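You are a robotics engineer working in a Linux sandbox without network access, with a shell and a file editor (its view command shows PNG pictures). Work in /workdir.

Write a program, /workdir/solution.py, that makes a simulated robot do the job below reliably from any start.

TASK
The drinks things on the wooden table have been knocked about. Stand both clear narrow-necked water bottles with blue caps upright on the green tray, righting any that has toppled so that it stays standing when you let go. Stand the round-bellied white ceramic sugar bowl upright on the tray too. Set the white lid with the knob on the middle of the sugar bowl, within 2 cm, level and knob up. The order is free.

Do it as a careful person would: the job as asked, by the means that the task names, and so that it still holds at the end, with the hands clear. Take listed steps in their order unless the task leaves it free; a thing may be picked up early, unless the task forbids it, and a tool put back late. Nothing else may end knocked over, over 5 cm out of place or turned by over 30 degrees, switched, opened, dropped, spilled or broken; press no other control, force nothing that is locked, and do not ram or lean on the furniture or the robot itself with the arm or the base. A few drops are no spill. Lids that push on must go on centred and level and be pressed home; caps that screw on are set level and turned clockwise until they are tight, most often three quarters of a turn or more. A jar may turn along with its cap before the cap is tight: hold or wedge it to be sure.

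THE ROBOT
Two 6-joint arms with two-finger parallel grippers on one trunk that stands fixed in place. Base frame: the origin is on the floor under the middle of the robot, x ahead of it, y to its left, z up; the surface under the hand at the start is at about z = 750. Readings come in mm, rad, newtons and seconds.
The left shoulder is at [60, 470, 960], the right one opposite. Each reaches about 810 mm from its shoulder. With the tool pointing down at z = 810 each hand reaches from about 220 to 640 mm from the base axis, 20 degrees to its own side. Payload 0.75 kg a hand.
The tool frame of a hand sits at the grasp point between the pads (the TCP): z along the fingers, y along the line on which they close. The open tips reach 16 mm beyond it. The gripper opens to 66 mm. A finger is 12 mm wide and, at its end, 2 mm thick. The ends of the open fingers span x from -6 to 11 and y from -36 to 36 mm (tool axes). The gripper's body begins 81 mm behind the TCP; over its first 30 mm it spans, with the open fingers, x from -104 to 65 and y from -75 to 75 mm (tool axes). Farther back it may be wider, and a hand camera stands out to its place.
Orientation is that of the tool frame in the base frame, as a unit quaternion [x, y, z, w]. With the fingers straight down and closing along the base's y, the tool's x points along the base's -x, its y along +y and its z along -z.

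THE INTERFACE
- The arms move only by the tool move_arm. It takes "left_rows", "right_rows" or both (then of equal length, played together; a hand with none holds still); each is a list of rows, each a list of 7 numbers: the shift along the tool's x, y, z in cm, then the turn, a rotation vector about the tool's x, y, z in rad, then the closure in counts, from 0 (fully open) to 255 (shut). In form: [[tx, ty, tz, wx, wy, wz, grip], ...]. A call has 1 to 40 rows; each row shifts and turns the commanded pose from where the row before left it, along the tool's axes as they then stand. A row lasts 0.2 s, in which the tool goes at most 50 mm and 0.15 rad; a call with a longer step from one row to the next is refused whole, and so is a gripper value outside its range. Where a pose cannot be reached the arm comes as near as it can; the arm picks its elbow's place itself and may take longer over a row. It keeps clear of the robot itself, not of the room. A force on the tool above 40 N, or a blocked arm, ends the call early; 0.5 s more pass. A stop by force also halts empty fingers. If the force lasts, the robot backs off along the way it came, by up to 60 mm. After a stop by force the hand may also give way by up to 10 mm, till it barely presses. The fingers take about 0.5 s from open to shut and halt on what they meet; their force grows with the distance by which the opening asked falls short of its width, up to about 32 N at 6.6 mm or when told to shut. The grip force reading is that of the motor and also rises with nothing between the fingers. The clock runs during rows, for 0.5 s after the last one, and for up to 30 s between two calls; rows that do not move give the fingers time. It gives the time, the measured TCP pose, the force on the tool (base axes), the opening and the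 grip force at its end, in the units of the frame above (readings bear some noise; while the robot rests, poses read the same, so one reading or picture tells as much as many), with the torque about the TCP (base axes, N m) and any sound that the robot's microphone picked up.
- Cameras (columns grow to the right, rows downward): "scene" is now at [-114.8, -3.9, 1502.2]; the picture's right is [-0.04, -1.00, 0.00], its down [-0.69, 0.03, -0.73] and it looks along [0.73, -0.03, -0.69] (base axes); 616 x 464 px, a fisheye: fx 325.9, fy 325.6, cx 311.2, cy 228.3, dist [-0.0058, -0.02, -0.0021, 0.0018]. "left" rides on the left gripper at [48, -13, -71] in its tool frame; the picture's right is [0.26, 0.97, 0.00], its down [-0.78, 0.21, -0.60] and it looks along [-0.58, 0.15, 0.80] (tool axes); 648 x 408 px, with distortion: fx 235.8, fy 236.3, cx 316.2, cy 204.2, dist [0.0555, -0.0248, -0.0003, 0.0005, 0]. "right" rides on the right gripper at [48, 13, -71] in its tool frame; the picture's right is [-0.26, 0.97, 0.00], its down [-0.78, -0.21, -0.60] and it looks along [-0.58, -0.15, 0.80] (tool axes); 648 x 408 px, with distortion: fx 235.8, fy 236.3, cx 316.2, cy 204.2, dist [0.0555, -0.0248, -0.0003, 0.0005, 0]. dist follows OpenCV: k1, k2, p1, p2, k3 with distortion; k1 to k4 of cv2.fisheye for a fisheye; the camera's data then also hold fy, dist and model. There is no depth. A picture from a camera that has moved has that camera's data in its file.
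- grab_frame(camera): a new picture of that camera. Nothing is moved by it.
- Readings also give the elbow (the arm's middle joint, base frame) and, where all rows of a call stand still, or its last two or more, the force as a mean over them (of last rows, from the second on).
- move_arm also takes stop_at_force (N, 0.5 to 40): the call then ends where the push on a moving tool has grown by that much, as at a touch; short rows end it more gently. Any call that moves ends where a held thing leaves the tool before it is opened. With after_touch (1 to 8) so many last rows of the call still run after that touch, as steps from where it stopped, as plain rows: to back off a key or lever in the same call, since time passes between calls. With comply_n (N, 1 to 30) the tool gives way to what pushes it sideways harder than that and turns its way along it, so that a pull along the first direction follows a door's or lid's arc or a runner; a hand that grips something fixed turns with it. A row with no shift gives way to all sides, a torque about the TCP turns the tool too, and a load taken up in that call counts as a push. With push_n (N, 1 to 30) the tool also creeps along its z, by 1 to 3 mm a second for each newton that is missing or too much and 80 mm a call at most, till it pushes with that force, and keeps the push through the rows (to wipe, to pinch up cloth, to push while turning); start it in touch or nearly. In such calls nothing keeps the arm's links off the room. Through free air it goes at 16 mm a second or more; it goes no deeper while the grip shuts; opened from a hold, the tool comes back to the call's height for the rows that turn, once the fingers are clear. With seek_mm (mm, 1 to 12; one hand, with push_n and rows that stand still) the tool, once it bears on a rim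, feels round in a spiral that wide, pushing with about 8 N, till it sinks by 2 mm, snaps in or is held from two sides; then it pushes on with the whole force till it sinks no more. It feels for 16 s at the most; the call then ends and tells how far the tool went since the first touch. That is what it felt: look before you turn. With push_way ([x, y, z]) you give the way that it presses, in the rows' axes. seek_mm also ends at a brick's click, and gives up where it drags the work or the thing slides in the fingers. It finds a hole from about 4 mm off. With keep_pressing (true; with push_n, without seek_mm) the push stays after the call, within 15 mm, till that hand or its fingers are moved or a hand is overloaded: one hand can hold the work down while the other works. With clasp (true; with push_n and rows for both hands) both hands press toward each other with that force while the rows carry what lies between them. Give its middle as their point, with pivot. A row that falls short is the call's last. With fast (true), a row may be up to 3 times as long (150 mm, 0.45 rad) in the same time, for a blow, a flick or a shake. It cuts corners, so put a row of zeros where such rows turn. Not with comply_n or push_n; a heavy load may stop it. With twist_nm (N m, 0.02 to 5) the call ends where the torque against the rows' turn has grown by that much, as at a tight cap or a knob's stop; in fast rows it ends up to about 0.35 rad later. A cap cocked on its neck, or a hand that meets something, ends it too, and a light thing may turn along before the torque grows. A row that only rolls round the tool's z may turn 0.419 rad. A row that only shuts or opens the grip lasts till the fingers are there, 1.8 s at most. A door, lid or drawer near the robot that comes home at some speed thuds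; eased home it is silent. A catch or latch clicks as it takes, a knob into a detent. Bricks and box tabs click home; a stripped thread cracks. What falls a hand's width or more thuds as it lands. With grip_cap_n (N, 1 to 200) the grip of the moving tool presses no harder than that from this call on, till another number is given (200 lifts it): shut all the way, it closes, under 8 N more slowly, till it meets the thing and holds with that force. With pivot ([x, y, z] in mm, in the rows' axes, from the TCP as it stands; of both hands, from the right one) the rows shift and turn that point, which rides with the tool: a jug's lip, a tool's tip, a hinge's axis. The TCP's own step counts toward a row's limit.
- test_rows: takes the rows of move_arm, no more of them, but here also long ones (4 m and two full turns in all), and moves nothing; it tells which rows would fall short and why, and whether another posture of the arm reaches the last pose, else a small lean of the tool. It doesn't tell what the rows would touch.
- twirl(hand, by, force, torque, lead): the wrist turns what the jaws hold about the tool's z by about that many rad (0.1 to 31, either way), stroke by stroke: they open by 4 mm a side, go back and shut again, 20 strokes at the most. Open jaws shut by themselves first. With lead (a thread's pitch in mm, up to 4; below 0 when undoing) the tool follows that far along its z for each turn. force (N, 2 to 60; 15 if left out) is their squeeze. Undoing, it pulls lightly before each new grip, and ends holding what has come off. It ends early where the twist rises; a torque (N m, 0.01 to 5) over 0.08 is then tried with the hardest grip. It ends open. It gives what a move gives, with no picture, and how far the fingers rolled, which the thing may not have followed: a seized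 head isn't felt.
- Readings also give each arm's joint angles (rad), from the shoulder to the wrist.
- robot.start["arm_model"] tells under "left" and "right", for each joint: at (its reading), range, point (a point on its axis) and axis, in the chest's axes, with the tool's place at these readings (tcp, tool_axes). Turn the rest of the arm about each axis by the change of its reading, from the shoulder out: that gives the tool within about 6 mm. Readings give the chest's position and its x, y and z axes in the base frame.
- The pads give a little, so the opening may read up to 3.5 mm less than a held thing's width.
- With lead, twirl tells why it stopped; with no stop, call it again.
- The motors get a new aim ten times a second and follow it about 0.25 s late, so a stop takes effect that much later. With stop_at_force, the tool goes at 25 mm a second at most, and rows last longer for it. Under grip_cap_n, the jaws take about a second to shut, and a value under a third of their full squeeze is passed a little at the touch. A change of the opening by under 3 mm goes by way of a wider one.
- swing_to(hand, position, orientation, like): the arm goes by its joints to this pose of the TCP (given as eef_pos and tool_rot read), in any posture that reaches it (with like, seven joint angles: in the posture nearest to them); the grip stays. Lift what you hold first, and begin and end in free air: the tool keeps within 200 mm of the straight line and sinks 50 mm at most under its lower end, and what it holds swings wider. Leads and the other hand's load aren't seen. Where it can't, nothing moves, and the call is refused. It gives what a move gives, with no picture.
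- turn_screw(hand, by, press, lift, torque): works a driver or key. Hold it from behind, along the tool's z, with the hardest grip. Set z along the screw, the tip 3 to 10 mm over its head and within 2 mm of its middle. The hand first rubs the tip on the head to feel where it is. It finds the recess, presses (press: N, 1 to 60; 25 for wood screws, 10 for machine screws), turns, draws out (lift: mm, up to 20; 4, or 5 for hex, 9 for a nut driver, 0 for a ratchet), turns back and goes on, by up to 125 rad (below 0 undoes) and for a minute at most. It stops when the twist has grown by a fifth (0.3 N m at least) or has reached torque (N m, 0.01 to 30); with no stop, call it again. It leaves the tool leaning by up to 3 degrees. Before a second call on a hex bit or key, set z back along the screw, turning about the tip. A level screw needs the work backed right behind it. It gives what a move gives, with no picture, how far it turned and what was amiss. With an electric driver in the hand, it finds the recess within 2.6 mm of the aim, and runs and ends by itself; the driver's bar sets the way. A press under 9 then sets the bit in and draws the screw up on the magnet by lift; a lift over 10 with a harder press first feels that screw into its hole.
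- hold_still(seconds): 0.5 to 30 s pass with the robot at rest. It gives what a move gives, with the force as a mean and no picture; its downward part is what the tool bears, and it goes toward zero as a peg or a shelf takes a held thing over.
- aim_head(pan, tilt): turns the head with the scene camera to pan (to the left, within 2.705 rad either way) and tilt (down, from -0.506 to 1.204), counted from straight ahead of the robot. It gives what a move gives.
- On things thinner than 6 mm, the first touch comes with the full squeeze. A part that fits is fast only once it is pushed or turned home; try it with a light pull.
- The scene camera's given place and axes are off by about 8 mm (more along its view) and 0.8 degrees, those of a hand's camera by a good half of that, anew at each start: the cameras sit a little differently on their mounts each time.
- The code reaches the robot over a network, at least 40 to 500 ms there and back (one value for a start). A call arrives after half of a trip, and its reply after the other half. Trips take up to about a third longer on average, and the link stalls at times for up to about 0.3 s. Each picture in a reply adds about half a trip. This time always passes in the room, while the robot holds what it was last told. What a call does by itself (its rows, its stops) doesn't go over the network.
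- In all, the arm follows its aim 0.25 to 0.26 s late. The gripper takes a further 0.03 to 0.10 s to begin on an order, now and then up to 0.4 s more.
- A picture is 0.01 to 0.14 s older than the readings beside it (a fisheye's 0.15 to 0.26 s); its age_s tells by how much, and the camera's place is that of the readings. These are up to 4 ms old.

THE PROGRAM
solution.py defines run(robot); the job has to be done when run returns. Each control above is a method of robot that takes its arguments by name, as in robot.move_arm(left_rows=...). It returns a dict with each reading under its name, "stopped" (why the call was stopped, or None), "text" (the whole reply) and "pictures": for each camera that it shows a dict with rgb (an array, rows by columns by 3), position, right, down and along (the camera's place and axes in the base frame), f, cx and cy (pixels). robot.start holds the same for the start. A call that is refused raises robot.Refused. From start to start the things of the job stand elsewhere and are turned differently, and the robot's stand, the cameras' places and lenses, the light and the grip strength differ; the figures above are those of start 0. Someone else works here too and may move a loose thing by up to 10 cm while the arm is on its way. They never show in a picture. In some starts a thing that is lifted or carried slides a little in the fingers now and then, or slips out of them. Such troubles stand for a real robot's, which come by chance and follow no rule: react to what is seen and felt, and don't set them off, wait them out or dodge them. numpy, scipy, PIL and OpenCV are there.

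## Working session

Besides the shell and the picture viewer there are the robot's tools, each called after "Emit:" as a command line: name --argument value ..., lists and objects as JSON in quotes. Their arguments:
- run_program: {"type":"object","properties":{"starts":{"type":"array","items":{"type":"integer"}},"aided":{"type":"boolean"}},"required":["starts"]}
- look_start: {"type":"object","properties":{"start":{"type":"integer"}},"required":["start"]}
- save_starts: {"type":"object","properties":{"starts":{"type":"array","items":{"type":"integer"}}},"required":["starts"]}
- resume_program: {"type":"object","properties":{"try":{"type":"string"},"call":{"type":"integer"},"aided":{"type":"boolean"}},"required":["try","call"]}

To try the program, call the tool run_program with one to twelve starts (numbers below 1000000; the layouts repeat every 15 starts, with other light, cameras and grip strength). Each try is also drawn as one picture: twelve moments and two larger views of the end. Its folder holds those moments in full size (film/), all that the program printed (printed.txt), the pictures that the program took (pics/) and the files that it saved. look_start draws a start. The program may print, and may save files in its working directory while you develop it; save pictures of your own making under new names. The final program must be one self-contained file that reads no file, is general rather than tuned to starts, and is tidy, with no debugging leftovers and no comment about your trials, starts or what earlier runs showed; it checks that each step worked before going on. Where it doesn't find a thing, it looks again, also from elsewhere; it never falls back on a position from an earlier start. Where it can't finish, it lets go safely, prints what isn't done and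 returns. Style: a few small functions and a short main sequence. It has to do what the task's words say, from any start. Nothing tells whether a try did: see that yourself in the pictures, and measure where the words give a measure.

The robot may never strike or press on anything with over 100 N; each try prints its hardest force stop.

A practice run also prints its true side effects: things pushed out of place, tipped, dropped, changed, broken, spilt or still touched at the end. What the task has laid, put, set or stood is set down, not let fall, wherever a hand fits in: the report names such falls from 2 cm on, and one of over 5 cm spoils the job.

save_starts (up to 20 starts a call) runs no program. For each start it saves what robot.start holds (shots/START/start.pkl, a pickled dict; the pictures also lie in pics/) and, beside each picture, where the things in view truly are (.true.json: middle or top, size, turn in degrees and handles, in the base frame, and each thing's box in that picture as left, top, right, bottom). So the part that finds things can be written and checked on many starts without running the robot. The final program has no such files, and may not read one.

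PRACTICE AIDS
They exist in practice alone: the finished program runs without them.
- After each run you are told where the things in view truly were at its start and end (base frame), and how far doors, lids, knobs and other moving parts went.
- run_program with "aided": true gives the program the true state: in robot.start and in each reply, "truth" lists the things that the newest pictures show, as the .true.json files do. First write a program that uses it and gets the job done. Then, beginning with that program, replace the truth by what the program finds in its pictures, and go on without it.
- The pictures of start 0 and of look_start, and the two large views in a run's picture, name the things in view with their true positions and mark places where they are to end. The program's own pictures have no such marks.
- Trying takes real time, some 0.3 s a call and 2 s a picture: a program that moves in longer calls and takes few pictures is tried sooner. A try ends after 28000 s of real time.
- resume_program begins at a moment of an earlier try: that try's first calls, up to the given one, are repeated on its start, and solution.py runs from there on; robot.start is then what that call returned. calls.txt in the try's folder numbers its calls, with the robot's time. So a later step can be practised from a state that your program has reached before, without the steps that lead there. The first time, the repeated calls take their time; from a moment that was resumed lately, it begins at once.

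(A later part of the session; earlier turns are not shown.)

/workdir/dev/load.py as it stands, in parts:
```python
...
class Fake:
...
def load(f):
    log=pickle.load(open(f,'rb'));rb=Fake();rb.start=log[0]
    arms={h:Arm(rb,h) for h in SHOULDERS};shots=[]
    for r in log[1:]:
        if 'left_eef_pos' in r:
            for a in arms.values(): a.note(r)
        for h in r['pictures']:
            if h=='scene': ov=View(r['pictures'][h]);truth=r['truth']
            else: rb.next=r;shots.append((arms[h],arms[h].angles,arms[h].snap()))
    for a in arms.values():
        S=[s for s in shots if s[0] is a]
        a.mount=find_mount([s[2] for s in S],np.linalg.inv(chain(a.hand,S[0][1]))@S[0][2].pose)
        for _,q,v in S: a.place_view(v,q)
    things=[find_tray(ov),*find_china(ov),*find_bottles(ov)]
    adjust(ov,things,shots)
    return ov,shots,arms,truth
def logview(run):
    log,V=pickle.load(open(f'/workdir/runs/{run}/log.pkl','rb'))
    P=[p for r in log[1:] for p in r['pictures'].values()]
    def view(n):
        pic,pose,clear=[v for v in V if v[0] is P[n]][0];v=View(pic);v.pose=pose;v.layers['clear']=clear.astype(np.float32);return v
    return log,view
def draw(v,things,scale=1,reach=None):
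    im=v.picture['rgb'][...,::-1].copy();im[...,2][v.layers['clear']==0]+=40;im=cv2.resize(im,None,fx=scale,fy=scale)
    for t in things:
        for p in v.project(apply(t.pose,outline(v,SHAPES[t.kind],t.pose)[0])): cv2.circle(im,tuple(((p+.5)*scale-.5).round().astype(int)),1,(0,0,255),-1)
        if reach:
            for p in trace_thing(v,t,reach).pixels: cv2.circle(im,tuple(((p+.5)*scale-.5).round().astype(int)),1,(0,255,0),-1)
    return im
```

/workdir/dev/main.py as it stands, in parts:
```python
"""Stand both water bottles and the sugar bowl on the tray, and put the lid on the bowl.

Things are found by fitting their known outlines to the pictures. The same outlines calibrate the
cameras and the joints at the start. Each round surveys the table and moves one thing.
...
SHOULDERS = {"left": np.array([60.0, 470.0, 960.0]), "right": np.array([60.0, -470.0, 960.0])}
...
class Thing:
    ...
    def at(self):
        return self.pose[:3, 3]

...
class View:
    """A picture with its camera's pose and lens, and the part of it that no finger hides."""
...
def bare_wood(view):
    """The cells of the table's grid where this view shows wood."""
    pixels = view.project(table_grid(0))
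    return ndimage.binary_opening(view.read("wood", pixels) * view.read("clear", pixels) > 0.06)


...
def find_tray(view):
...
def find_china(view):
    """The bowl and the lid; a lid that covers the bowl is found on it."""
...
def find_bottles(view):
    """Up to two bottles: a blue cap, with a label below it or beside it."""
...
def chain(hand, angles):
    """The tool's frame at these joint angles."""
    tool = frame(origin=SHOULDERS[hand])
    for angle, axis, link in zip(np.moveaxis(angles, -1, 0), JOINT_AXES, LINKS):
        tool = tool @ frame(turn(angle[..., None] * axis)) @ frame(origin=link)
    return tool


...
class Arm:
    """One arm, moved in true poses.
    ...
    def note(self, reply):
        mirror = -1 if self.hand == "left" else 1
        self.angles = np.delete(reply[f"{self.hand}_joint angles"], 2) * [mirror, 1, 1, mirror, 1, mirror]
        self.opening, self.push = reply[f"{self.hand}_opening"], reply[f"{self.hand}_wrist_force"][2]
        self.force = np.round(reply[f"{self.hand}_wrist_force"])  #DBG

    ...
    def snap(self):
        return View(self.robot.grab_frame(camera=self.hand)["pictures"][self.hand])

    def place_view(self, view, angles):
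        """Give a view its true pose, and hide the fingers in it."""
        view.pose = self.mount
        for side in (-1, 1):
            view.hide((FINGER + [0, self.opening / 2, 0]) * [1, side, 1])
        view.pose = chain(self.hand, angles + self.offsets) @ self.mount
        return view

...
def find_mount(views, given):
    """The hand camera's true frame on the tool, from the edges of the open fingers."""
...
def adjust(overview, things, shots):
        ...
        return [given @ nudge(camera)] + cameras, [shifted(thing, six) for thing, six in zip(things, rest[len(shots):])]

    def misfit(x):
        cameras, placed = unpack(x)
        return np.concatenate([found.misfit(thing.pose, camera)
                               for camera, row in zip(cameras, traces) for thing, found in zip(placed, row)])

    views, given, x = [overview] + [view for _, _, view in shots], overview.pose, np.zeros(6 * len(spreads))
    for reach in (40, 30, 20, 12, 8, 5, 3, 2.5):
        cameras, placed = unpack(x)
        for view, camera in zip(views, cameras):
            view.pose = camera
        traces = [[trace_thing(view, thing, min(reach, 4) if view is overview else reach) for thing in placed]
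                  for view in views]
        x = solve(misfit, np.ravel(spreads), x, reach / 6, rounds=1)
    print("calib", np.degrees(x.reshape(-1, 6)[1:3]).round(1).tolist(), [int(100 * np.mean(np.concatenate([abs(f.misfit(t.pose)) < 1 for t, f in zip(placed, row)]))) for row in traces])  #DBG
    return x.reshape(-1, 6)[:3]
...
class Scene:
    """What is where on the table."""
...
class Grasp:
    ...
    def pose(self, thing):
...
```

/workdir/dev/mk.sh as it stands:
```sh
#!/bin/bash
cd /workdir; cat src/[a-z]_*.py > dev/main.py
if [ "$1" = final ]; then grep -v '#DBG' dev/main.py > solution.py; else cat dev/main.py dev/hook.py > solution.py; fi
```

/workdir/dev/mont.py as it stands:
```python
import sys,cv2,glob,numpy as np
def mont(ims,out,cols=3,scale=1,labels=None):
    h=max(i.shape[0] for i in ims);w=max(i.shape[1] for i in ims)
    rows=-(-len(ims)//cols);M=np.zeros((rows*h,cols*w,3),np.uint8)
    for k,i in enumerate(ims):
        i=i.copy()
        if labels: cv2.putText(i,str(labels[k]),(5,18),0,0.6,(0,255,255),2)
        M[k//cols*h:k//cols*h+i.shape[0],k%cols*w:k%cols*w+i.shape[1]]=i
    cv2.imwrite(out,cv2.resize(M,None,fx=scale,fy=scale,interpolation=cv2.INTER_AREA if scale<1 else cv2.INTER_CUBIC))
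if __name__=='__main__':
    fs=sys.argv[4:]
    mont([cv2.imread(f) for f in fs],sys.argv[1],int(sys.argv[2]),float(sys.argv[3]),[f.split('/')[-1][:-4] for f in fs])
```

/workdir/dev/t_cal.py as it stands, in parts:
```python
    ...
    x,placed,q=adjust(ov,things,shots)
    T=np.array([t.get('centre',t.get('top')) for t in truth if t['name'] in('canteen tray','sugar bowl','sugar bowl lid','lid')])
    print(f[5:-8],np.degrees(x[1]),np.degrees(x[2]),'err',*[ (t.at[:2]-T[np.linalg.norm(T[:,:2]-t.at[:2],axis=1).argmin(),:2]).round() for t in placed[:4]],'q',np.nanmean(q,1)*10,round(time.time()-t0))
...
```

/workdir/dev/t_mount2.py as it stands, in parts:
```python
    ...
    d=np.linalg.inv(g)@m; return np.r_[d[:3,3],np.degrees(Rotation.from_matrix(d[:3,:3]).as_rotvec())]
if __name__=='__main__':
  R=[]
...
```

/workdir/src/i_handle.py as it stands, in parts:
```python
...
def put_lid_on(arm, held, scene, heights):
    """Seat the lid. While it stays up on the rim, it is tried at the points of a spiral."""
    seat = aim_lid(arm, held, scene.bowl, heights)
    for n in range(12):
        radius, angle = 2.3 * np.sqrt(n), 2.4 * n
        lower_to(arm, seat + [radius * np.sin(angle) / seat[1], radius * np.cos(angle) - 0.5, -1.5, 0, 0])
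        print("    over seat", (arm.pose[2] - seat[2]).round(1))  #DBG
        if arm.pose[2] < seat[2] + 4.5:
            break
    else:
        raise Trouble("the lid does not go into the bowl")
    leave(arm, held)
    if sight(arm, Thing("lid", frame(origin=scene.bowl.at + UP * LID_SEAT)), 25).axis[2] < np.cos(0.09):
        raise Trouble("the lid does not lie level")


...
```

```bash
cd /workdir; for f in runs/0*/out.txt; do v=$(grep 'over seat' $f | awk '{print $3}' | tr '\n' ' '); [ -n "$v" ] && echo -n "$(echo $f | cut -d/ -f2): $v| "; done; echo; cat > dev/t_cal404.py <<'E'
from load import *
run=sys.argv[1]
log,view=logview(run)
v=view(7); sc=Scene(v,np.any([bare_wood(view(k)) for k in range(1,7)],0))
ims=[cv2.resize(draw(v,[sc.tray]+sc.things,2)[150:800,200:1100],(648,408*1))]
for k in (1,2,3,4,5): ims.append(draw(view(k),[sc.tray]+sc.things))
cv2.imwrite('/workdir/v/a.png',np.vstack([np.hstack(ims[:3]),np.hstack(ims[3:])]))
d=np.linalg.inv(View(v.picture).pose)@v.pose; print(d[:3,3],np.degrees(Rotation.from_matrix(d[:3,:3]).as_rotvec()))
E
cd dev; python t_cal404.py 024_start404; head -3 ../runs/024_start404/out.txt
```

```text
012_start10: 7.7 8.5 8.1 8.7 8.4 8.5 8.1 8.8 8.6 7.2 7.1 6.9 7.2 8.4 7.4 6.6 7.3 6.9 7.0 6.5 7.2 6.8 -0.5 8.9 8.5 8.5 6.1 8.0 7.9 7.4 8.6 7.1 8.4 7.0 7.8 1.5 | 012_start8: 7.6 7.8 7.1 8.9 1.4 8.9 8.1 2.0 7.9 8.4 7.1 0.8 1.1 | 013_start102: 0.9 | 013_start103: 0.9 | 013_start104: 0.7 | 013_start106: 0.6 | 013_start111: 0.0 | 013_start113: 1.9 | 016_start10: 7.8 1.1 | 016_start2: 1.7 | 016_start4: -0.1 | 017_start115: 1.7 | 017_start120: -0.1 | 017_start121: 2.9 | 017_start122: 4.0 | 017_start123: -0.0 | 017_start124: 5.3 4.9 0.2 | 017_start125: 1.6 | 017_start127: 0.8 | 018_start0: 3.5 | 018_start1: 0.7 | 018_start2: -0.6 | 018_start3: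 0.6 | 019_start5: 1.0 | 021_start206: 0.9 | 023_start304: -0.3 | 024_start205: 1.8 | 024_start305: 2.2 | 024_start400: 2.8 | 024_start401: 4.3 | 024_start402: 0.8 | 024_start403: 1.0 | 024_start404: 0.2 | 024_start405: 0.4 | 
[-4.5  4.2 14.4] [ 0.8  0.3 -0.5]
calib [[-1.5, -0.3, 1.7, 4.1, 0.4, -1.3], [-0.1, -0.1, -0.4, 2.7, 0.2, 1.0]] [75, 100, 100, 93, 83, 92, 98]
survey tray[681, 209, 750]0.77 bowl[296, 255, 750]0.92 lid[344, 54, 750]0.85 bottle[290, -349, 960]0.91 bottle[336, -195, 782]0.69
move bowl left pitch 0.35 side 1 to [560. 280. 754.]
```

View /workdir/v/a.png

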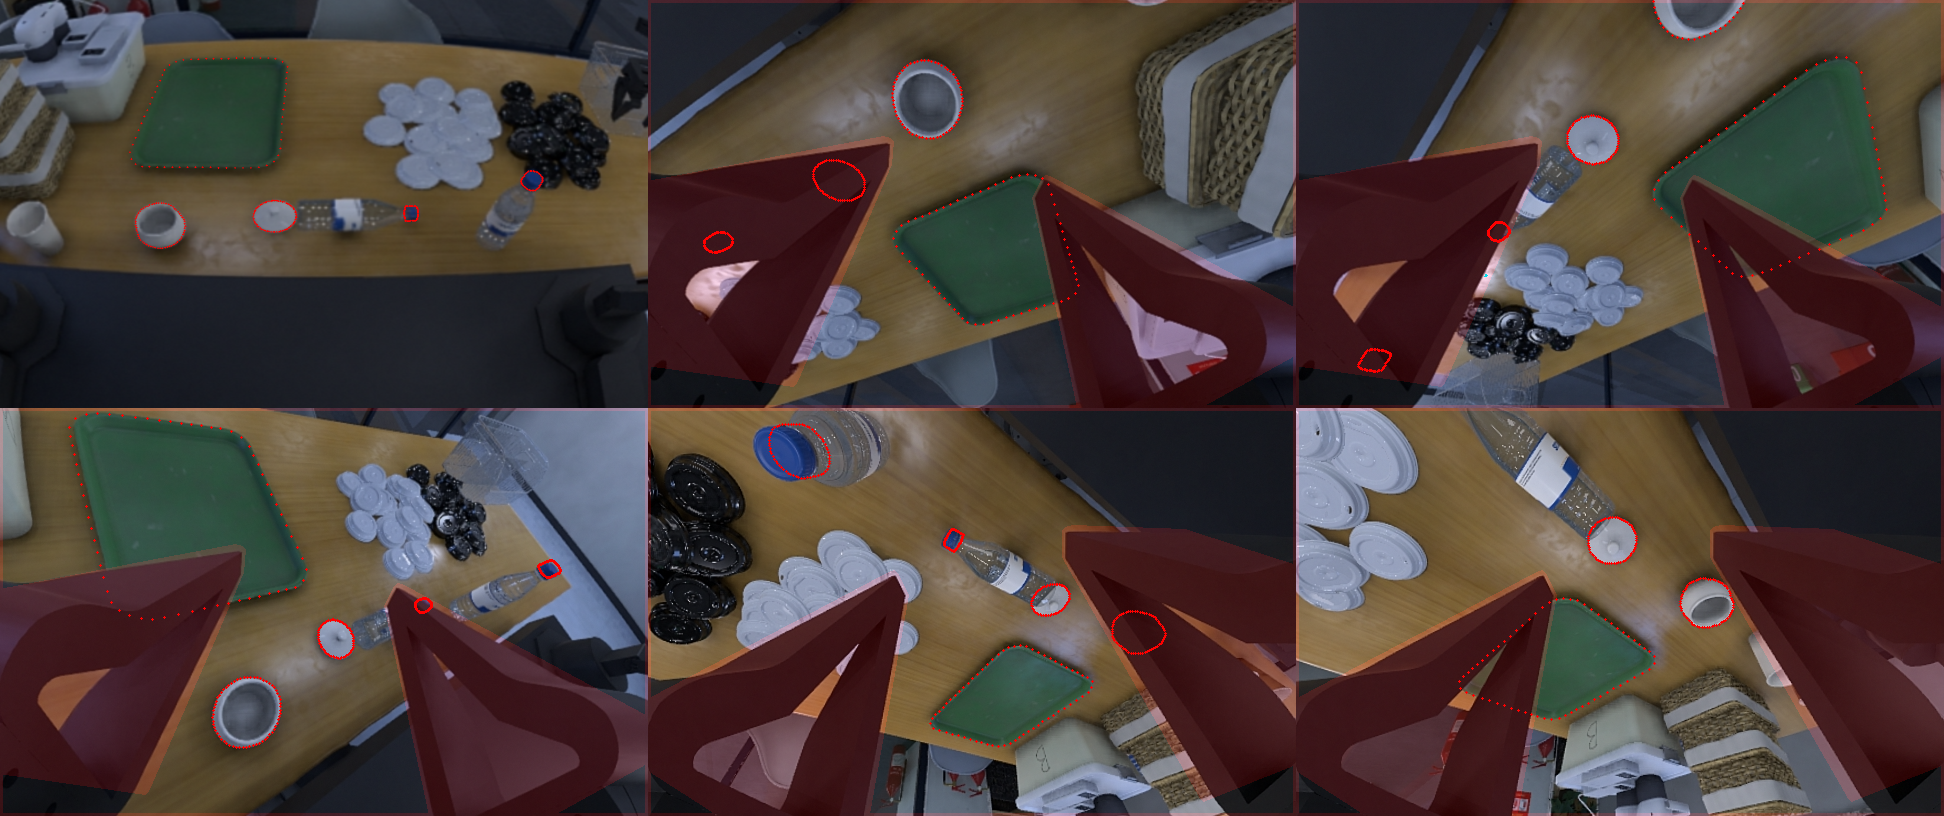

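```bash
cd /workdir; cat > dev/t_cal2.py <<'E'
from load import *
import main,json,inspect
def truth(start):
    s=json.load(open(f'/workdir/shots/{start%15}/pics/000_scene.true.json'))
    s=s if isinstance(s,list) else s['things']
    T={}
    for t in s:
        k={'canteen tray':'tray','sugar bowl':'bowl','sugar bowl lid':'lid','lid':'bottle'}.get(t['name'])
        if k: T.setdefault(k,[]).append(np.array(t.get('centre',t.get('top'))[:2],float))
    return T
def cal(run,adj):
    log,_=pickle.load(open(f'/workdir/runs/{run}/log.pkl','rb'));rb=Fake();rb.start=log[0]
    arms={h:Arm(rb,h) for h in SHOULDERS};shots=[];ov=None
    for r in log[1:]:
        if 'left_eef_pos' in r:
            for a in arms.values(): a.note(r)
        for h in r['pictures']:
            if h=='scene': ov=ov or View(r['pictures'][h])
            else: rb.next=r;shots.append((arms[h],arms[h].angles,arms[h].snap()))
        if len(shots)==6: break
    for a in arms.values():
        S=[s for s in shots if s[0] is a]
        a.mount=find_mount([s[2] for s in S],np.linalg.inv(chain(a.hand,S[-1][1]))@S[-1][2].pose)
        for _,q,v in S: a.place_view(v,q)
    things=[t for t in [find_tray(ov),*find_china(ov),*find_bottles(ov)] if t]
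    x=adj(ov,things,shots)
    T=truth(int(run.split('start')[1]))
    found=[t for t in [find_tray(ov),*find_china(ov),*find_bottles(ov)] if t]
    print('     head',x[0][:3],np.degrees(x[0][3:]),*[t.kind[:3]+str(min((t.at[:2]-p for p in T.get(t.kind,[np.zeros(2)])),key=np.linalg.norm).round()) for t in found])
def variant(*pairs):
    src=inspect.getsource(main.adjust)
    for a,b in pairs:
        assert a in src,a; src=src.replace(a,b)
    g=dict(vars(main)); exec(src,g); return g['adjust']
if __name__=='__main__':
  V=[main.adjust,variant(('(40, 30, 20, 12, 8, 5, 3, 2.5)','(40, 30, 20, 12, 12, 8, 8, 5, 5, 3, 3, 2.5)'))]
  for run in sys.argv[1:]:
    print(run)
    for a in V: cal(run,a)
E
cd dev; ls ../shots/0 ../shots/0/pics; timeout 550 python t_cal2.py 024_start404 024_start400 024_start403 024_start305
```

```text
../shots/0:
pics
start.pkl

../shots/0/pics:
000_left.json
000_left.png
000_left.true.json
000_right.json
000_right.png
000_right.true.json
000_scene.json
000_scene.png
000_scene.true.json
024_start404
calib [[-1.5, -0.3, 1.7, 4.1, 0.4, -1.3], [-0.1, -0.1, -0.4, 2.7, 0.2, 1.0]] [75, 100, 100, 93, 83, 92, 98]
     head [-4.5  4.2 14.4] [ 0.8  0.3 -0.5] tra[-10.   8.] bow[-8.  4.] lid[-7.  7.] bot[-9. 12.] bot[-7.  9.]
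calib [[-1.5, -0.1, 1.5, 4.1, 0.4, -1.3], [-0.1, -0.1, -0.3, 2.7, 0.1, 1.0]] [80, 100, 100, 94, 88, 92, 98]
     head [-4.5  3.  14.4] [ 0.8  0.3 -0.6] tra[-9.  8.] bow[-7.  4.] lid[-6.  7.] bot[-6. 11.] bot[-5.  8.]
024_start400
calib [[-1.7, -0.0, 0.2, 1.0, -2.8, 1.0], [0.5, 0.1, 0.6, -2.4, 1.2, 0.9]] [100, 100, 96, 94, 97, 81, 98]
     head [-11.5   4.4  10.9] [-0.6  0.9  1.4] tra[ -0. -10.] bow[ 2. -5.] lid[ 0. -5.] bot[-4. -5.] bot[-3. -5.]
calib [[-1.7, -0.0, 0.2, 1.0, -2.7, 1.0], [0.5, 0.1, 0.6, -2.4, 1.2, 0.9]] [100, 100, 96, 94, 97, 81, 98]
     head [-11.6   4.3  10.6] [-0.6  0.9  1.4] tra[ -0. -10.] bow[ 2. -5.] lid[ 0. -5.] bot[-4. -5.] bot[-3. -5.]
024_start403
calib [[-1.0, -0.1, 0.8, 1.5, 0.4, -2.8], [0.7, 0.3, 0.3, -1.4, 1.2, -0.7]] [99, 100, 96, 95, 97, 96, 85]
     head [  2.6   7.1 -11.7] [-0.7 -0.   0.2] tra[-9. -1.] bow[-7. -3.] lid[-6. -1.] bot[-7.  0.] bot[-6. -1.]
calib [[-1.0, -0.0, 0.8, 1.5, 0.4, -2.8], [0.7, 0.2, 0.3, -1.4, 1.2, -0.7]] [99, 100, 96, 95, 97, 96, 85]
     head [  2.8   7.1 -11.7] [-0.7 -0.   0.2] tra[-9. -1.] bow[-7. -3.] lid[-6. -1.] bot[-6.  0.] bot[-6. -1.]
024_start305
calib [[-0.1, -0.7, 1.4, -2.3, -1.9, 2.2], [0.6, -0.2, 0.8, -2.4, 1.2, 3.1]] [96, 100, 93, 94, 100, 95, 95]
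     head [4.  1.4 1.6] [-0.   0.9  0.3] tra[-4. -8.] bow[-2. -6.] lid[-3. -5.] bot[-8. -3.] bot[-6. -5.]
calib [[-0.1, -0.7, 1.4, -2.3, -1.9, 2.2], [0.6, -0.2, 0.9, -2.4, 1.2, 3.1]] [96, 100, 94, 94, 100, 95, 95]
     head [4.  1.4 1.5] [-0.   0.9  0.3] tra[-4. -8.] bow[-2. -6.] lid[-3. -5.] bot[-8. -3.] bot[-5. -5.]
```

```bash
cd /workdir; python - <<'E'
import sys; sys.path.insert(0,'dev'); from sub import *
sub('i_handle.py','''    for n in range(12):
        radius, angle''','''    on_rim = seat[2] + 8.5
    for n in [*range(12), *range(4)]:
        radius, angle''')
sub('i_handle.py','''        if arm.pose[2] < seat[2] + 4.5:
''','''        on_rim = max(on_rim, arm.pose[2])
        if arm.pose[2] < on_rim - 4:
''')
sub('i_handle.py','"""Seat the lid. While it stays up on the rim, it is tried at the points of a spiral."""','"""Seat the lid: try it at the points of a spiral till it sinks lower than it would stand on the rim."""')
E
dev/mk.sh; python -c "import solution"; rm -rf runs/018_*/pics runs/023_start304/pics
```

```text
(no output)
```

Emit:
run_program --starts '[406,407,408,409,410,411,412,413,414,419]'

```text
start 406: the program ran to its end; ended at 659 s after 345 calls; force stops 0; side effects: none; picture: runs/025_start406/film.png
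truly, at the start (base frame, mm): water bottle middle [340.0, -50.0, 782.0], turned 1.0 degrees; canteen tray top [582.0, 230.0, 754.0], turned 90.0 degrees; water bottle middle [281.0, -176.0, 856.0], turned 42.0 degrees; sugar bowl middle [308.0, 323.0, 782.0], turned 153.0 degrees; sugar bowl lid middle [351.0, 98.0, 768.0], turned -90.0 degrees; lid middle [281.0, -176.0, 960.0], turned 42.0 degrees; lid middle [343.0, -153.0, 782.0], turned 1.0 degrees; cup lid middle [478.0, -190.0, 765.0], turned -68.0 degrees; cup lid middle [478.0, -190.0, 759.0], turned 75.0 degrees; cup lid middle [481.0, -252.0, 782.0], turned -161.0 degrees; paper cup middle [270.0, 540.0, 805.0], turned -110.0 degrees; cup lid middle [609.0, -133.0, 765.0], turned -143.0 degrees; cup lid middle [567.0, -216.0, 771.0], turned -166.0 degrees; cup lid middle [478.0, -285.0, 759.0], turned 123.0 degrees; cup lid middle [609.0, -133.0, 759.0], turned 141.0 degrees; canteen tray middle [582.0, 230.0, 761.0], turned 90.0 degrees
truly, at the end (base frame, mm): water bottle middle [513.0, 206.0, 860.0], turned 105.0 degrees; canteen tray top [582.0, 230.0, 754.0], turned 90.0 degrees; water bottle middle [665.0, 351.0, 860.0], turned 100.0 degrees; sugar bowl middle [519.0, 347.0, 786.0], turned 167.0 degrees; sugar bowl lid middle [519.0, 346.0, 830.0], turned -58.0 degrees; paper cup middle [270.0, 540.0, 805.0], turned -110.0 degrees; small basket lid middle [500.0, 746.0, 1036.0], turned -88.0 degrees; small lidded basket middle [500.0, 746.0, 992.0], turned -88.0 degrees; lid middle [513.0, 206.0, 964.0], turned 105.0 degrees; medium basket lid middle [500.0, 738.0, 948.0], turned -94.0 degrees; cup lid middle [478.0, -485.0, 765.0], turned -110.0 degrees; cup lid middle [478.0, -485.0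, 759.0], turned -83.0 degrees; paper cup middle [250.0, 700.0, 805.0], turned -90.0 degrees; cup lid middle [507.0, -578.0, 782.0], turned -75.0 degrees; medium lidded basket middle [500.0, 738.0, 898.0], turned -94.0 degrees; cup lid middle [560.0, -510.0, 801.0], turned -154.0 degrees
truly, parts that move: near box clip turns from 0 (shut) to 100 (open) degrees: -0 at the start, -0 to -0 on the way, -0 at the end
moves|['bowll', 'lidl', 'bottr', 'bottl', 'bottr', 'bottl']

start 407: the program ran to its end; ended at 760 s after 409 calls; force stops 0; side effects: none; picture: runs/025_start407/film.png
truly, at the start (base frame, mm): water bottle middle [340.0, -100.0, 782.0], turned 1.0 degrees; canteen tray top [656.0, 150.0, 754.0], turned 97.0 degrees; water bottle middle [284.0, -326.0, 856.0], turned 179.0 degrees; sugar bowl middle [353.0, 312.0, 782.0], turned 93.0 degrees; sugar bowl lid middle [351.0, 48.0, 768.0], turned -90.0 degrees; lid middle [343.0, -203.0, 782.0], turned 1.0 degrees; lid middle [284.0, -326.0, 960.0], turned 179.0 degrees; paper cup middle [270.0, 490.0, 805.0], turned -110.0 degrees; cup lid middle [478.0, -240.0, 765.0], turned -68.0 degrees; cup lid middle [478.0, -240.0, 759.0], turned 75.0 degrees; near box clip middle [624.0, 552.0, 911.0], turned to -0.0 degrees (shut 0.0, open 100.0); cup lid middle [481.0, -302.0, 782.0], turned -161.0 degrees; cup lid middle [609.0, -183.0, 765.0], turned -143.0 degrees; cup lid middle [609.0, -183.0, 759.0], turned 141.0 degrees; cup lid middle [567.0, -266.0, 771.0], turned -166.0 degrees; small basket lid middle [500.0, 696.0, 1036.0], turned -88.0 degrees
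truly, at the end (base frame, mm): water bottle middle [603.0, 122.0, 860.0], turned 95.0 degrees; canteen tray top [657.0, 149.0, 754.0], turned 97.0 degrees; water bottle middle [721.0, 302.0, 860.0], turned -103.0 degrees; sugar bowl middle [596.0, 254.0, 786.0], turned 76.0 degrees; sugar bowl lid middle [597.0, 253.0, 830.0], turned -59.0 degrees; small basket lid middle [500.0, 696.0, 1036.0], turned -88.0 degrees; paper cup middle [270.0, 490.0, 805.0], turned -110.0 degrees; small lidded basket middle [500.0, 696.0, 992.0], turned -88.0 degrees; medium basket lid middle [500.0, 688.0, 948.0], turned -94.0 degrees; paper cup middle [250.0, 650.0, 805.0], turned -90.0 degrees; medium lidded basket middle [500.0, 688.0, 898.0], turned -94.0 degrees; near box clip middle [624.0, 552.0, 911.0], turned to -0.0 degrees (shut 0.0, open 100.0); large basket lid middle [500.0, 680.0, 849.0], turned -87.0 degrees; cup lid middle [478.0, -535.0, 765.0], turned -110.0 degrees; cup lid middle [478.0, -535.0, 759.0], turned -83.0 degrees; cup lid middle [481.0, -302.0, 782.0], turned -161.0 degrees
truly, parts that move: near box clip turns from 0 (shut) to 100 (open) degrees: -0 at the start, -0 to -0 on the way, -0 at the end
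moves|['bowll', 'bowll', 'lidl', 'bottr', 'bottl', 'bottr', 'bottl']|Trying again: the bowl is not where it was|STOP right [   1.1  498.4 1099.7    1.3    0. ] 368.0 rt: out of reach

start 408: the program ran to its end; ended at 692 s after 391 calls; force stops 0; side effects: none; picture: runs/025_start408/film.png
truly, at the start (base frame, mm): water bottle middle [340.0, -100.0, 782.0], turned 1.0 degrees; canteen tray top [679.0, 165.0, 754.0], turned 14.0 degrees; water bottle middle [241.0, -334.0, 856.0], turned -161.0 degrees; sugar bowl middle [280.0, 215.0, 782.0], turned 166.0 degrees; sugar bowl lid middle [351.0, 48.0, 768.0], turned -90.0 degrees; lid middle [241.0, -334.0, 960.0], turned -161.0 degrees; lid middle [343.0, -203.0, 782.0], turned 1.0 degrees; cup lid middle [478.0, -240.0, 765.0], turned -68.0 degrees; cup lid middle [478.0, -240.0, 759.0], turned 75.0 degrees; cup lid middle [481.0, -302.0, 782.0], turned -161.0 degrees; paper cup middle [270.0, 490.0, 805.0], turned -110.0 degrees; cup lid middle [478.0, -335.0, 759.0], turned 123.0 degrees; cup lid middle [567.0, -266.0, 771.0], turned -166.0 degrees
truly, at the end (base frame, mm): water bottle middle [610.0, 72.0, 860.0], turned 69.0 degrees; canteen tray top [679.0, 165.0, 754.0], turned 14.0 degrees; water bottle middle [696.0, 233.0, 860.0], turned -96.0 degrees; sugar bowl middle [552.0, 200.0, 786.0], turned -176.0 degrees; sugar bowl lid middle [552.0, 199.0, 830.0], turned -65.0 degrees; small basket lid middle [500.0, 696.0, 1036.0], turned -88.0 degrees; small lidded basket middle [500.0, 696.0, 992.0], turned -88.0 degrees; paper cup middle [270.0, 490.0, 805.0], turned -110.0 degrees; medium basket lid middle [500.0, 688.0, 948.0], turned -94.0 degrees; medium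 lidded basket middle [500.0, 688.0, 898.0], turned -94.0 degrees; paper cup middle [250.0, 650.0, 805.0], turned -90.0 degrees; near box clip middle [624.0, 552.0, 911.0], turned to -0.0 degrees (shut 0.0, open 100.0); large basket lid middle [500.0, 680.0, 849.0], turned -87.0 degrees; cup lid middle [478.0, -535.0, 765.0], turned -110.0 degrees; cup lid middle [478.0, -535.0, 759.0], turned -83.0 degrees; cup lid middle [481.0, -302.0, 782.0], turned -161.0 degrees
truly, parts that move: near box clip turns from 0 (shut) to 100 (open) degrees: -0 at the start, -0 to -0 on the way, -0 at the end
moves|['bowll', 'lidl', 'bottr', 'bottl', 'bottr', 'bottl']

start 409: the program ran to its end; ended at 687 s after 381 calls; force stops 0; side effects: none; picture: runs/025_start409/film.png
truly, at the start (base frame, mm): water bottle middle [340.0, 0.0, 782.0], turned 1.0 degrees; canteen tray top [576.0, 266.0, 754.0], turned -88.0 degrees; water bottle middle [235.0, -287.0, 856.0], turned 144.0 degrees; sugar bowl middle [316.0, 372.0, 782.0], turned -84.0 degrees; sugar bowl lid middle [351.0, 148.0, 768.0], turned -90.0 degrees; lid middle [343.0, -103.0, 782.0], turned 1.0 degrees; lid middle [235.0, -287.0, 960.0], turned 144.0 degrees; paper cup middle [270.0, 590.0, 805.0], turned -110.0 degrees; cup lid middle [478.0, -140.0, 765.0], turned -68.0 degrees; cup lid middle [478.0, -140.0, 759.0], turned 75.0 degrees; cup lid middle [481.0, -202.0, 782.0], turned -161.0 degrees; cup lid middle [478.0, -235.0, 759.0], turned 123.0 degrees; canteen tray middle [576.0, 266.0, 761.0], turned -88.0 degrees; cup lid middle [567.0, -166.0, 771.0], turned -166.0 degrees; cup lid middle [609.0, -83.0, 765.0], turned -143.0 degrees; cup lid middle [609.0, -83.0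, 759.0], turned 141.0 degrees
truly, at the end (base frame, mm): water bottle middle [510.0, 257.0, 860.0], turned 93.0 degrees; canteen tray top [576.0, 266.0, 754.0], turned -88.0 degrees; water bottle middle [651.0, 389.0, 860.0], turned -145.0 degrees; sugar bowl middle [506.0, 389.0, 786.0], turned -76.0 degrees; sugar bowl lid middle [508.0, 389.0, 830.0], turned -56.0 degrees; lid middle [510.0, 257.0, 964.0], turned 93.0 degrees; paper cup middle [270.0, 590.0, 805.0], turned -110.0 degrees; small basket lid middle [500.0, 796.0, 1036.0], turned -88.0 degrees; lid middle [651.0, 389.0, 964.0], turned -145.0 degrees; cup lid middle [478.0, -435.0, 765.0], turned -110.0 degrees; cup lid middle [507.0, -528.0, 782.0], turned -75.0 degrees; small lidded basket middle [500.0, 796.0, 992.0], turned -88.0 degrees; cup lid middle [478.0, -435.0, 759.0], turned -83.0 degrees; cup lid middle [478.0, -551.0, 759.0], turned -41.0 degrees; medium basket lid middle [500.0, 788.0, 948.0], turned -94.0 degrees; cup lid middle [560.0, -460.0, 801.0], turned -154.0 degrees
truly, parts that move: near box clip turns from 0 (shut) to 100 (open) degrees: -0 at the start, -0 to -0 on the way, -0 at the end
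moves|['bowll', 'lidl', 'bottr', 'bottl', 'bottr', 'bottl']

start 410: the program ran to its end; ended at 993 s after 456 calls; force stops 0; side effects: none; picture: runs/025_start410/film.png
truly, at the start (base frame, mm): water bottle middle [340.0, -100.0, 782.0], turned 1.0 degrees; canteen tray top [608.0, 179.0, 754.0], turned -86.0 degrees; water bottle middle [331.0, -347.0, 856.0], turned -165.0 degrees; sugar bowl middle [276.0, 264.0, 782.0], turned -23.0 degrees; sugar bowl lid middle [351.0, 48.0, 768.0], turned -90.0 degrees; lid middle [343.0, -203.0, 782.0], turned 1.0 degrees; lid middle [331.0, -347.0, 960.0], turned -165.0 degrees; cup lid middle [478.0, -240.0, 765.0], turned -68.0 degrees; cup lid middle [478.0, -240.0, 759.0], turned 75.0 degrees; cup lid middle [481.0, -302.0, 782.0], turned -161.0 degrees; cup lid middle [609.0, -183.0, 765.0], turned -143.0 degrees; cup lid middle [567.0, -266.0, 771.0], turned -166.0 degrees; cup lid middle [609.0, -183.0, 759.0], turned 141.0 degrees; cup lid middle [478.0, -335.0, 759.0], turned 123.0 degrees; paper cup middle [270.0, 490.0, 805.0], turned -110.0 degrees; cup lid middle [582.0, -324.0, 799.0], turned -157.0 degrees
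truly, at the end (base frame, mm): water bottle middle [549.0, 167.0, 860.0], turned -10.0 degrees; canteen tray top [613.0, 187.0, 754.0], turned -85.0 degrees; water bottle middle [671.0, 324.0, 860.0], turned -87.0 degrees; sugar bowl middle [536.0, 304.0, 786.0], turned 6.0 degrees; sugar bowl lid middle [536.0, 303.0, 830.0], turned -66.0 degrees; small basket lid middle [500.0, 696.0, 1036.0], turned -88.0 degrees; small lidded basket middle [500.0, 696.0, 992.0], turned -88.0 degrees; paper cup middle [270.0, 490.0, 805.0], turned -110.0 degrees; medium basket lid middle [500.0, 688.0, 948.0], turned -94.0 degrees; paper cup middle [250.0, 650.0, 805.0], turned -90.0 degrees; medium lidded basket middle [500.0, 688.0, 898.0], turned -94.0 degrees; near box clip middle [624.0, 552.0, 911.0], turned to -0.0 degrees (shut 0.0, open 100.0); large basket lid middle [500.0, 680.0, 849.0], turned -87.0 degrees; cup lid middle [478.0, -535.0, 765.0], turned -110.0 degrees; cup lid middle [478.0, -535.0, 759.0], turned -83.0 degrees; cup lid middle [481.0, -302.0, 782.0], turned -161.0 degrees
truly, parts that move: near box clip turns from 0 (shut) to 100 (open) degrees: -0 at the start, -0 to -0 on the way, -0 at the end
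moves|['bowll', 'bowll', 'lidl', 'lidl', 'bottr', 'bottl', 'bottr', 'bottr', 'bottl']|Trying again: the bowl is not where it was|STOP left [ -0.9 464.  811.    0.5   0. ] 371.0 t: stopped in row 6 (left hand): the held |Trying again: the left arm stopped short: stopped in row 6 (left hand): the held thing lef|STOP right [  0.7 494.9 809.    0.6   1.6] 382.0 rt: stopped in row 7 (right hand): the he|Trying again: the right arm stopped short: stopped in row 7 (right hand): the held thing l

start 411: the program ran to its end; ended at 909 s after 413 calls; force stops 0; side effects: none; picture: runs/025_start411/film.png
truly, at the start (base frame, mm): water bottle middle [340.0, -50.0, 782.0], turned 1.0 degrees; canteen tray top [648.0, 127.0, 754.0], turned -2.0 degrees; water bottle middle [230.0, -199.0, 856.0], turned 146.0 degrees; sugar bowl middle [382.0, 380.0, 782.0], turned 61.0 degrees; sugar bowl lid middle [351.0, 98.0, 768.0], turned -90.0 degrees; lid middle [230.0, -199.0, 960.0], turned 146.0 degrees; lid middle [343.0, -153.0, 782.0], turned 1.0 degrees; cup lid middle [478.0, -190.0, 765.0], turned -68.0 degrees; cup lid middle [478.0, -190.0, 759.0], turned 75.0 degrees; paper cup middle [270.0, 540.0, 805.0], turned -110.0 degrees; cup lid middle [481.0, -252.0, 782.0], turned -161.0 degrees; near box clip middle [624.0, 602.0, 911.0], turned to -0.0 degrees (shut 0.0, open 100.0); small basket lid middle [500.0, 746.0, 1036.0], turned -88.0 degrees; cup lid middle [478.0, -285.0, 759.0], turned 123.0 degrees; cup lid middle [567.0, -216.0, 771.0], turned -166.0 degrees; small lidded basket middle [500.0, 746.0, 992.0], turned -88.0 degrees
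truly, at the end (base frame, mm): water bottle middle [584.0, 71.0, 860.0], turned 95.0 degrees; canteen tray top [648.0, 127.0, 754.0], turned -2.0 degrees; water bottle middle [677.0, 198.0, 860.0], turned -176.0 degrees; sugar bowl middle [534.0, 192.0, 786.0], turned 59.0 degrees; sugar bowl lid middle [535.0, 192.0, 830.0], turned -71.0 degrees; paper cup middle [270.0, 540.0, 805.0], turned -110.0 degrees; small basket lid middle [500.0, 746.0, 1036.0], turned -88.0 degrees; small lidded basket middle [500.0, 746.0, 992.0], turned -88.0 degrees; medium basket lid middle [500.0, 738.0, 948.0], turned -94.0 degrees; cup lid middle [478.0, -485.0, 765.0], turned -110.0 degrees; paper cup middle [250.0, 700.0, 805.0], turned -90.0 degrees; cup lid middle [478.0, -485.0, 759.0], turned -83.0 degrees; medium lidded basket middle [500.0, 738.0, 898.0], turned -94.0 degrees; near box clip middle [624.0, 602.0, 911.0], turned to -0.0 degrees (shut 0.0, open 100.0); cup lid middle [507.0, -578.0, 782.0], turned -75.0 degrees; cup lid middle [560.0, -510.0, 801.0], turned -154.0 degrees
truly, parts that move: near box clip turns from 0 (shut) to 100 (open) degrees: -0 at the start, -0 to -0 on the way, -0 at the end
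moves|['bowll', 'bowll', 'lidl', 'bottr', 'bottl', 'bottr', 'bottl']|Trying again: the bowl is not where it was

start 412: the program ran to its end; ended at 815 s after 398 calls; force stops 0; side effects: none; picture: runs/025_start412/film.png
truly, at the start (base frame, mm): water bottle middle [390.0, -50.0, 782.0], turned 1.0 degrees; canteen tray top [674.0, 204.0, 754.0], turned 90.0 degrees; water bottle middle [270.0, -234.0, 856.0], turned 84.0 degrees; sugar bowl middle [320.0, 309.0, 782.0], turned 112.0 degrees; sugar bowl lid middle [401.0, 98.0, 768.0], turned -90.0 degrees; lid middle [270.0, -234.0, 960.0], turned 84.0 degrees; lid middle [393.0, -153.0, 782.0], turned 1.0 degrees; paper cup middle [320.0, 540.0, 805.0], turned -110.0 degrees; cup lid middle [528.0, -190.0, 765.0], turned -68.0 degrees; small basket lid middle [550.0, 746.0, 1036.0], turned -88.0 degrees; cup lid middle [528.0, -190.0, 759.0], turned 75.0 degrees; near box clip middle [674.0, 602.0, 911.0], turned to -0.0 degrees (shut 0.0, open 100.0); small lidded basket middle [550.0, 746.0, 992.0], turned -88.0 degrees; cup lid middle [531.0, -252.0, 782.0], turned -161.0 degrees; medium basket lid middle [550.0, 738.0, 948.0], turned -94.0 degrees
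truly, at the end (base frame, mm): water bottle middle [734.0, 358.0, 860.0], turned 103.0 degrees; canteen tray top [674.0, 204.0, 754.0], turned 90.0 degrees; water bottle middle [617.0, 204.0, 860.0], turned 126.0 degrees; sugar bowl middle [603.0, 333.0, 786.0], turned 124.0 degrees; sugar bowl lid middle [604.0, 333.0, 830.0], turned -59.0 degrees; paper cup middle [320.0, 540.0, 805.0], turned -110.0 degrees; small basket lid middle [550.0, 746.0, 1036.0], turned -88.0 degrees; small lidded basket middle [550.0, 746.0, 992.0], turned -88.0 degrees; paper cup middle [300.0, 700.0, 805.0], turned -90.0 degrees; medium basket lid middle [550.0, 738.0, 948.0], turned -94.0 degrees; cup lid middle [528.0, -485.0, 765.0], turned -110.0 degrees; cup lid middle [528.0, -485.0, 759.0], turned -83.0 degrees; medium lidded basket middle [550.0, 738.0, 898.0], turned -94.0 degrees; cup lid middle [557.0, -578.0, 782.0], turned -75.0 degrees; lid middle [617.0, 204.0, 964.0], turned 126.0 degrees
truly, parts that move: near box clip turns from 0 (shut) to 100 (open) degrees: -0 at the start, -0 to -0 on the way, -0 at the end
moves|['bowll', 'lidl', 'bottr', 'bottl', 'bottr', 'bottl']|STOP left [  -0.9  343.  1115.1    1.3    0. ] 252.0 t: out of reach

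start 413: the program ran to its end; ended at 741 s after 366 calls; force stops 0; side effects: none; picture: runs/025_start413/film.png
truly, at the start (base frame, mm): water bottle middle [390.0, 0.0, 782.0], turned 1.0 degrees; canteen tray top [708.0, 190.0, 754.0], turned 4.0 degrees; water bottle middle [264.0, -202.0, 856.0], turned -99.0 degrees; sugar bowl middle [312.0, 398.0, 782.0], turned 140.0 degrees; sugar bowl lid middle [401.0, 148.0, 768.0], turned -90.0 degrees; lid middle [264.0, -202.0, 960.0], turned -99.0 degrees; lid middle [393.0, -103.0, 782.0], turned 1.0 degrees; cup lid middle [528.0, -140.0, 765.0], turned -68.0 degrees; cup lid middle [528.0, -140.0, 759.0], turned 75.0 degrees; cup lid middle [531.0, -202.0, 782.0], turned -161.0 degrees; cup lid middle [528.0, -235.0, 759.0], turned 123.0 degrees; cup lid middle [617.0, -166.0, 771.0], turned -166.0 degrees; cup lid middle [659.0, -83.0, 765.0], turned -143.0 degrees; cup lid middle [659.0, -83.0, 759.0], turned 141.0 degrees; paper cup middle [320.0, 590.0, 805.0], turned -110.0 degrees; cup lid middle [632.0, -224.0, 799.0], turned -157.0 degrees
truly, at the end (base frame, mm): water bottle middle [632.0, 115.0, 860.0], turned 84.0 degrees; canteen tray top [708.0, 190.0, 754.0], turned 4.0 degrees; water bottle middle [715.0, 251.0, 860.0], turned -50.0 degrees; sugar bowl middle [590.0, 244.0, 786.0], turned 128.0 degrees; sugar bowl lid middle [591.0, 243.0, 830.0], turned -71.0 degrees; paper cup middle [320.0, 590.0, 805.0], turned -110.0 degrees; small basket lid middle [550.0, 796.0, 1036.0], turned -88.0 degrees; cup lid middle [528.0, -435.0, 765.0], turned -110.0 degrees; paper cup middle [300.0, 750.0, 805.0], turned -90.0 degrees; cup lid middle [557.0, -528.0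, 782.0], turned -75.0 degrees; cup lid middle [528.0, -435.0, 759.0], turned -83.0 degrees; small lidded basket middle [550.0, 796.0, 992.0], turned -88.0 degrees; cup lid middle [528.0, -551.0, 759.0], turned -41.0 degrees
truly, parts that move: near box clip turns from 0 (shut) to 100 (open) degrees: -0 at the start, -0 to -0 on the way, -0 at the end
moves|['bowll', 'lidl', 'bottr', 'bottl', 'bottr', 'bottl']|STOP left [  -0.9  313.8 1087.8    1.3    0. ] 217.0 t: out of reach|STOP left [  -0.9  313.1 1079.8    1.3    0. ] 211.0 t: out of reach

start 414: the program ran to its end; ended at 718 s after 374 calls; force stops 0; side effects: none; picture: runs/025_start414/film.png
truly, at the start (base frame, mm): water bottle middle [340.0, 0.0, 782.0], turned 1.0 degrees; canteen tray top [678.0, 219.0, 754.0], turned -173.0 degrees; water bottle middle [272.0, -43.0, 856.0], turned -72.0 degrees; sugar bowl middle [274.0, 359.0, 782.0], turned -7.0 degrees; sugar bowl lid middle [351.0, 148.0, 768.0], turned -90.0 degrees; lid middle [272.0, -43.0, 960.0], turned -72.0 degrees; lid middle [343.0, -103.0, 782.0], turned 1.0 degrees; paper cup middle [270.0, 590.0, 805.0], turned -110.0 degrees; cup lid middle [478.0, -140.0, 765.0], turned -68.0 degrees; cup lid middle [478.0, -140.0, 759.0], turned 75.0 degrees; cup lid middle [481.0, -202.0, 782.0], turned -161.0 degrees; near box clip middle [624.0, 652.0, 911.0], turned to -0.0 degrees (shut 0.0, open 100.0); small basket lid middle [500.0, 796.0, 1036.0], turned -88.0 degrees; cup lid middle [478.0, -235.0, 759.0], turned 123.0 degrees; small lidded basket middle [500.0, 796.0, 992.0], turned -88.0 degrees; medium basket lid middle [500.0, 788.0, 948.0], turned -94.0 degrees
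truly, at the end (base frame, mm): water bottle middle [656.0, 169.0, 860.0], turned 97.0 degrees; canteen tray top [678.0, 219.0, 754.0], turned -173.0 degrees; water bottle middle [693.0, 297.0, 860.0], turned -17.0 degrees; sugar bowl middle [547.0, 268.0, 786.0], turned -5.0 degrees; sugar bowl lid middle [547.0, 267.0, 830.0], turned -70.0 degrees; paper cup middle [270.0, 590.0, 805.0], turned -110.0 degrees; small basket lid middle [500.0, 796.0, 1036.0], turned -88.0 degrees; small lidded basket middle [500.0, 796.0, 992.0], turned -88.0 degrees; cup lid middle [478.0, -435.0, 765.0], turned -110.0 degrees; cup lid middle [507.0, -528.0, 782.0], turned -75.0 degrees; cup lid middle [478.0, -435.0, 759.0], turned -83.0 degrees; medium basket lid middle [500.0, 788.0, 948.0], turned -94.0 degrees; cup lid middle [478.0, -551.0, 759.0], turned -41.0 degrees; cup lid middle [560.0, -460.0, 801.0], turned -154.0 degrees; near box clip middle [624.0, 652.0, 911.0], turned to -0.0 degrees (shut 0.0, open 100.0); paper cup middle [250.0, 750.0, 805.0], turned -90.0 degrees
truly, parts that move: near box clip turns from 0 (shut) to 100 (open) degrees: -0 at the start, -0 to -0 on the way, -0 at the end
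moves|['bowll', 'lidl', 'lidl', 'bottl', 'bottr', 'bottl']|STOP left [ -0.7 438.2 812.3   0.5   0. ] 345.0 t: stopped in row 7 (left hand): the held |Trying again: the left arm stopped short: stopped in row 7 (left hand): the held thing lef

start 419: the program ran to its end; ended at 706 s after 406 calls; force stops 0; side effects: none; picture: runs/025_start419/film.png
truly, at the start (base frame, mm): water bottle middle [340.0, -100.0, 782.0], turned 1.0 degrees; canteen tray top [691.0, 201.0, 754.0], turned -1.0 degrees; water bottle middle [298.0, -360.0, 856.0], turned -89.0 degrees; sugar bowl middle [303.0, 251.0, 782.0], turned 119.0 degrees; sugar bowl lid middle [351.0, 48.0, 768.0], turned -90.0 degrees; lid middle [343.0, -203.0, 782.0], turned 1.0 degrees; lid middle [298.0, -360.0, 960.0], turned -89.0 degrees; cup lid middle [478.0, -240.0, 765.0], turned -68.0 degrees; cup lid middle [478.0, -240.0, 759.0], turned 75.0 degrees; cup lid middle [481.0, -302.0, 782.0], turned -161.0 degrees; cup lid middle [567.0, -266.0, 771.0], turned -166.0 degrees; cup lid middle [478.0, -335.0, 759.0], turned 123.0 degrees; cup lid middle [609.0, -183.0, 765.0], turned -143.0 degrees; cup lid middle [609.0, -183.0, 759.0], turned 141.0 degrees; paper cup middle [270.0, 490.0, 805.0], turned -110.0 degrees; cup lid middle [582.0, -324.0, 799.0], turned -157.0 degrees
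truly, at the end (base frame, mm): water bottle middle [577.0, 135.0, 860.0], turned 103.0 degrees; canteen tray top [691.0, 201.0, 754.0], turned -1.0 degrees; water bottle middle [726.0, 275.0, 860.0], turned -10.0 degrees; sugar bowl middle [573.0, 266.0, 786.0], turned 135.0 degrees; sugar bowl lid middle [573.0, 266.0, 830.0], turned -59.0 degrees; small basket lid middle [500.0, 696.0, 1036.0], turned -88.0 degrees; paper cup middle [270.0, 490.0, 805.0], turned -110.0 degrees; small lidded basket middle [500.0, 696.0, 992.0], turned -88.0 degrees; medium basket lid middle [500.0, 688.0, 948.0], turned -94.0 degrees; paper cup middle [250.0, 650.0, 805.0], turned -90.0 degrees; medium lidded basket middle [500.0, 688.0, 898.0], turned -94.0 degrees; near box clip middle [624.0, 552.0, 911.0], turned to -0.0 degrees (shut 0.0, open 100.0); large basket lid middle [500.0, 680.0, 849.0], turned -87.0 degrees; cup lid middle [478.0, -535.0, 765.0], turned -110.0 degrees; cup lid middle [478.0, -535.0, 759.0], turned -83.0 degrees; cup lid middle [481.0, -302.0, 782.0], turned -161.0 degrees
truly, parts that move: near box clip turns from 0 (shut) to 100 (open) degrees: -0 at the start, -0 to -0 on the way, -0 at the end
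moves|['bowll', 'lidl', 'bottr', 'bottl', 'bottr', 'bottl']
```

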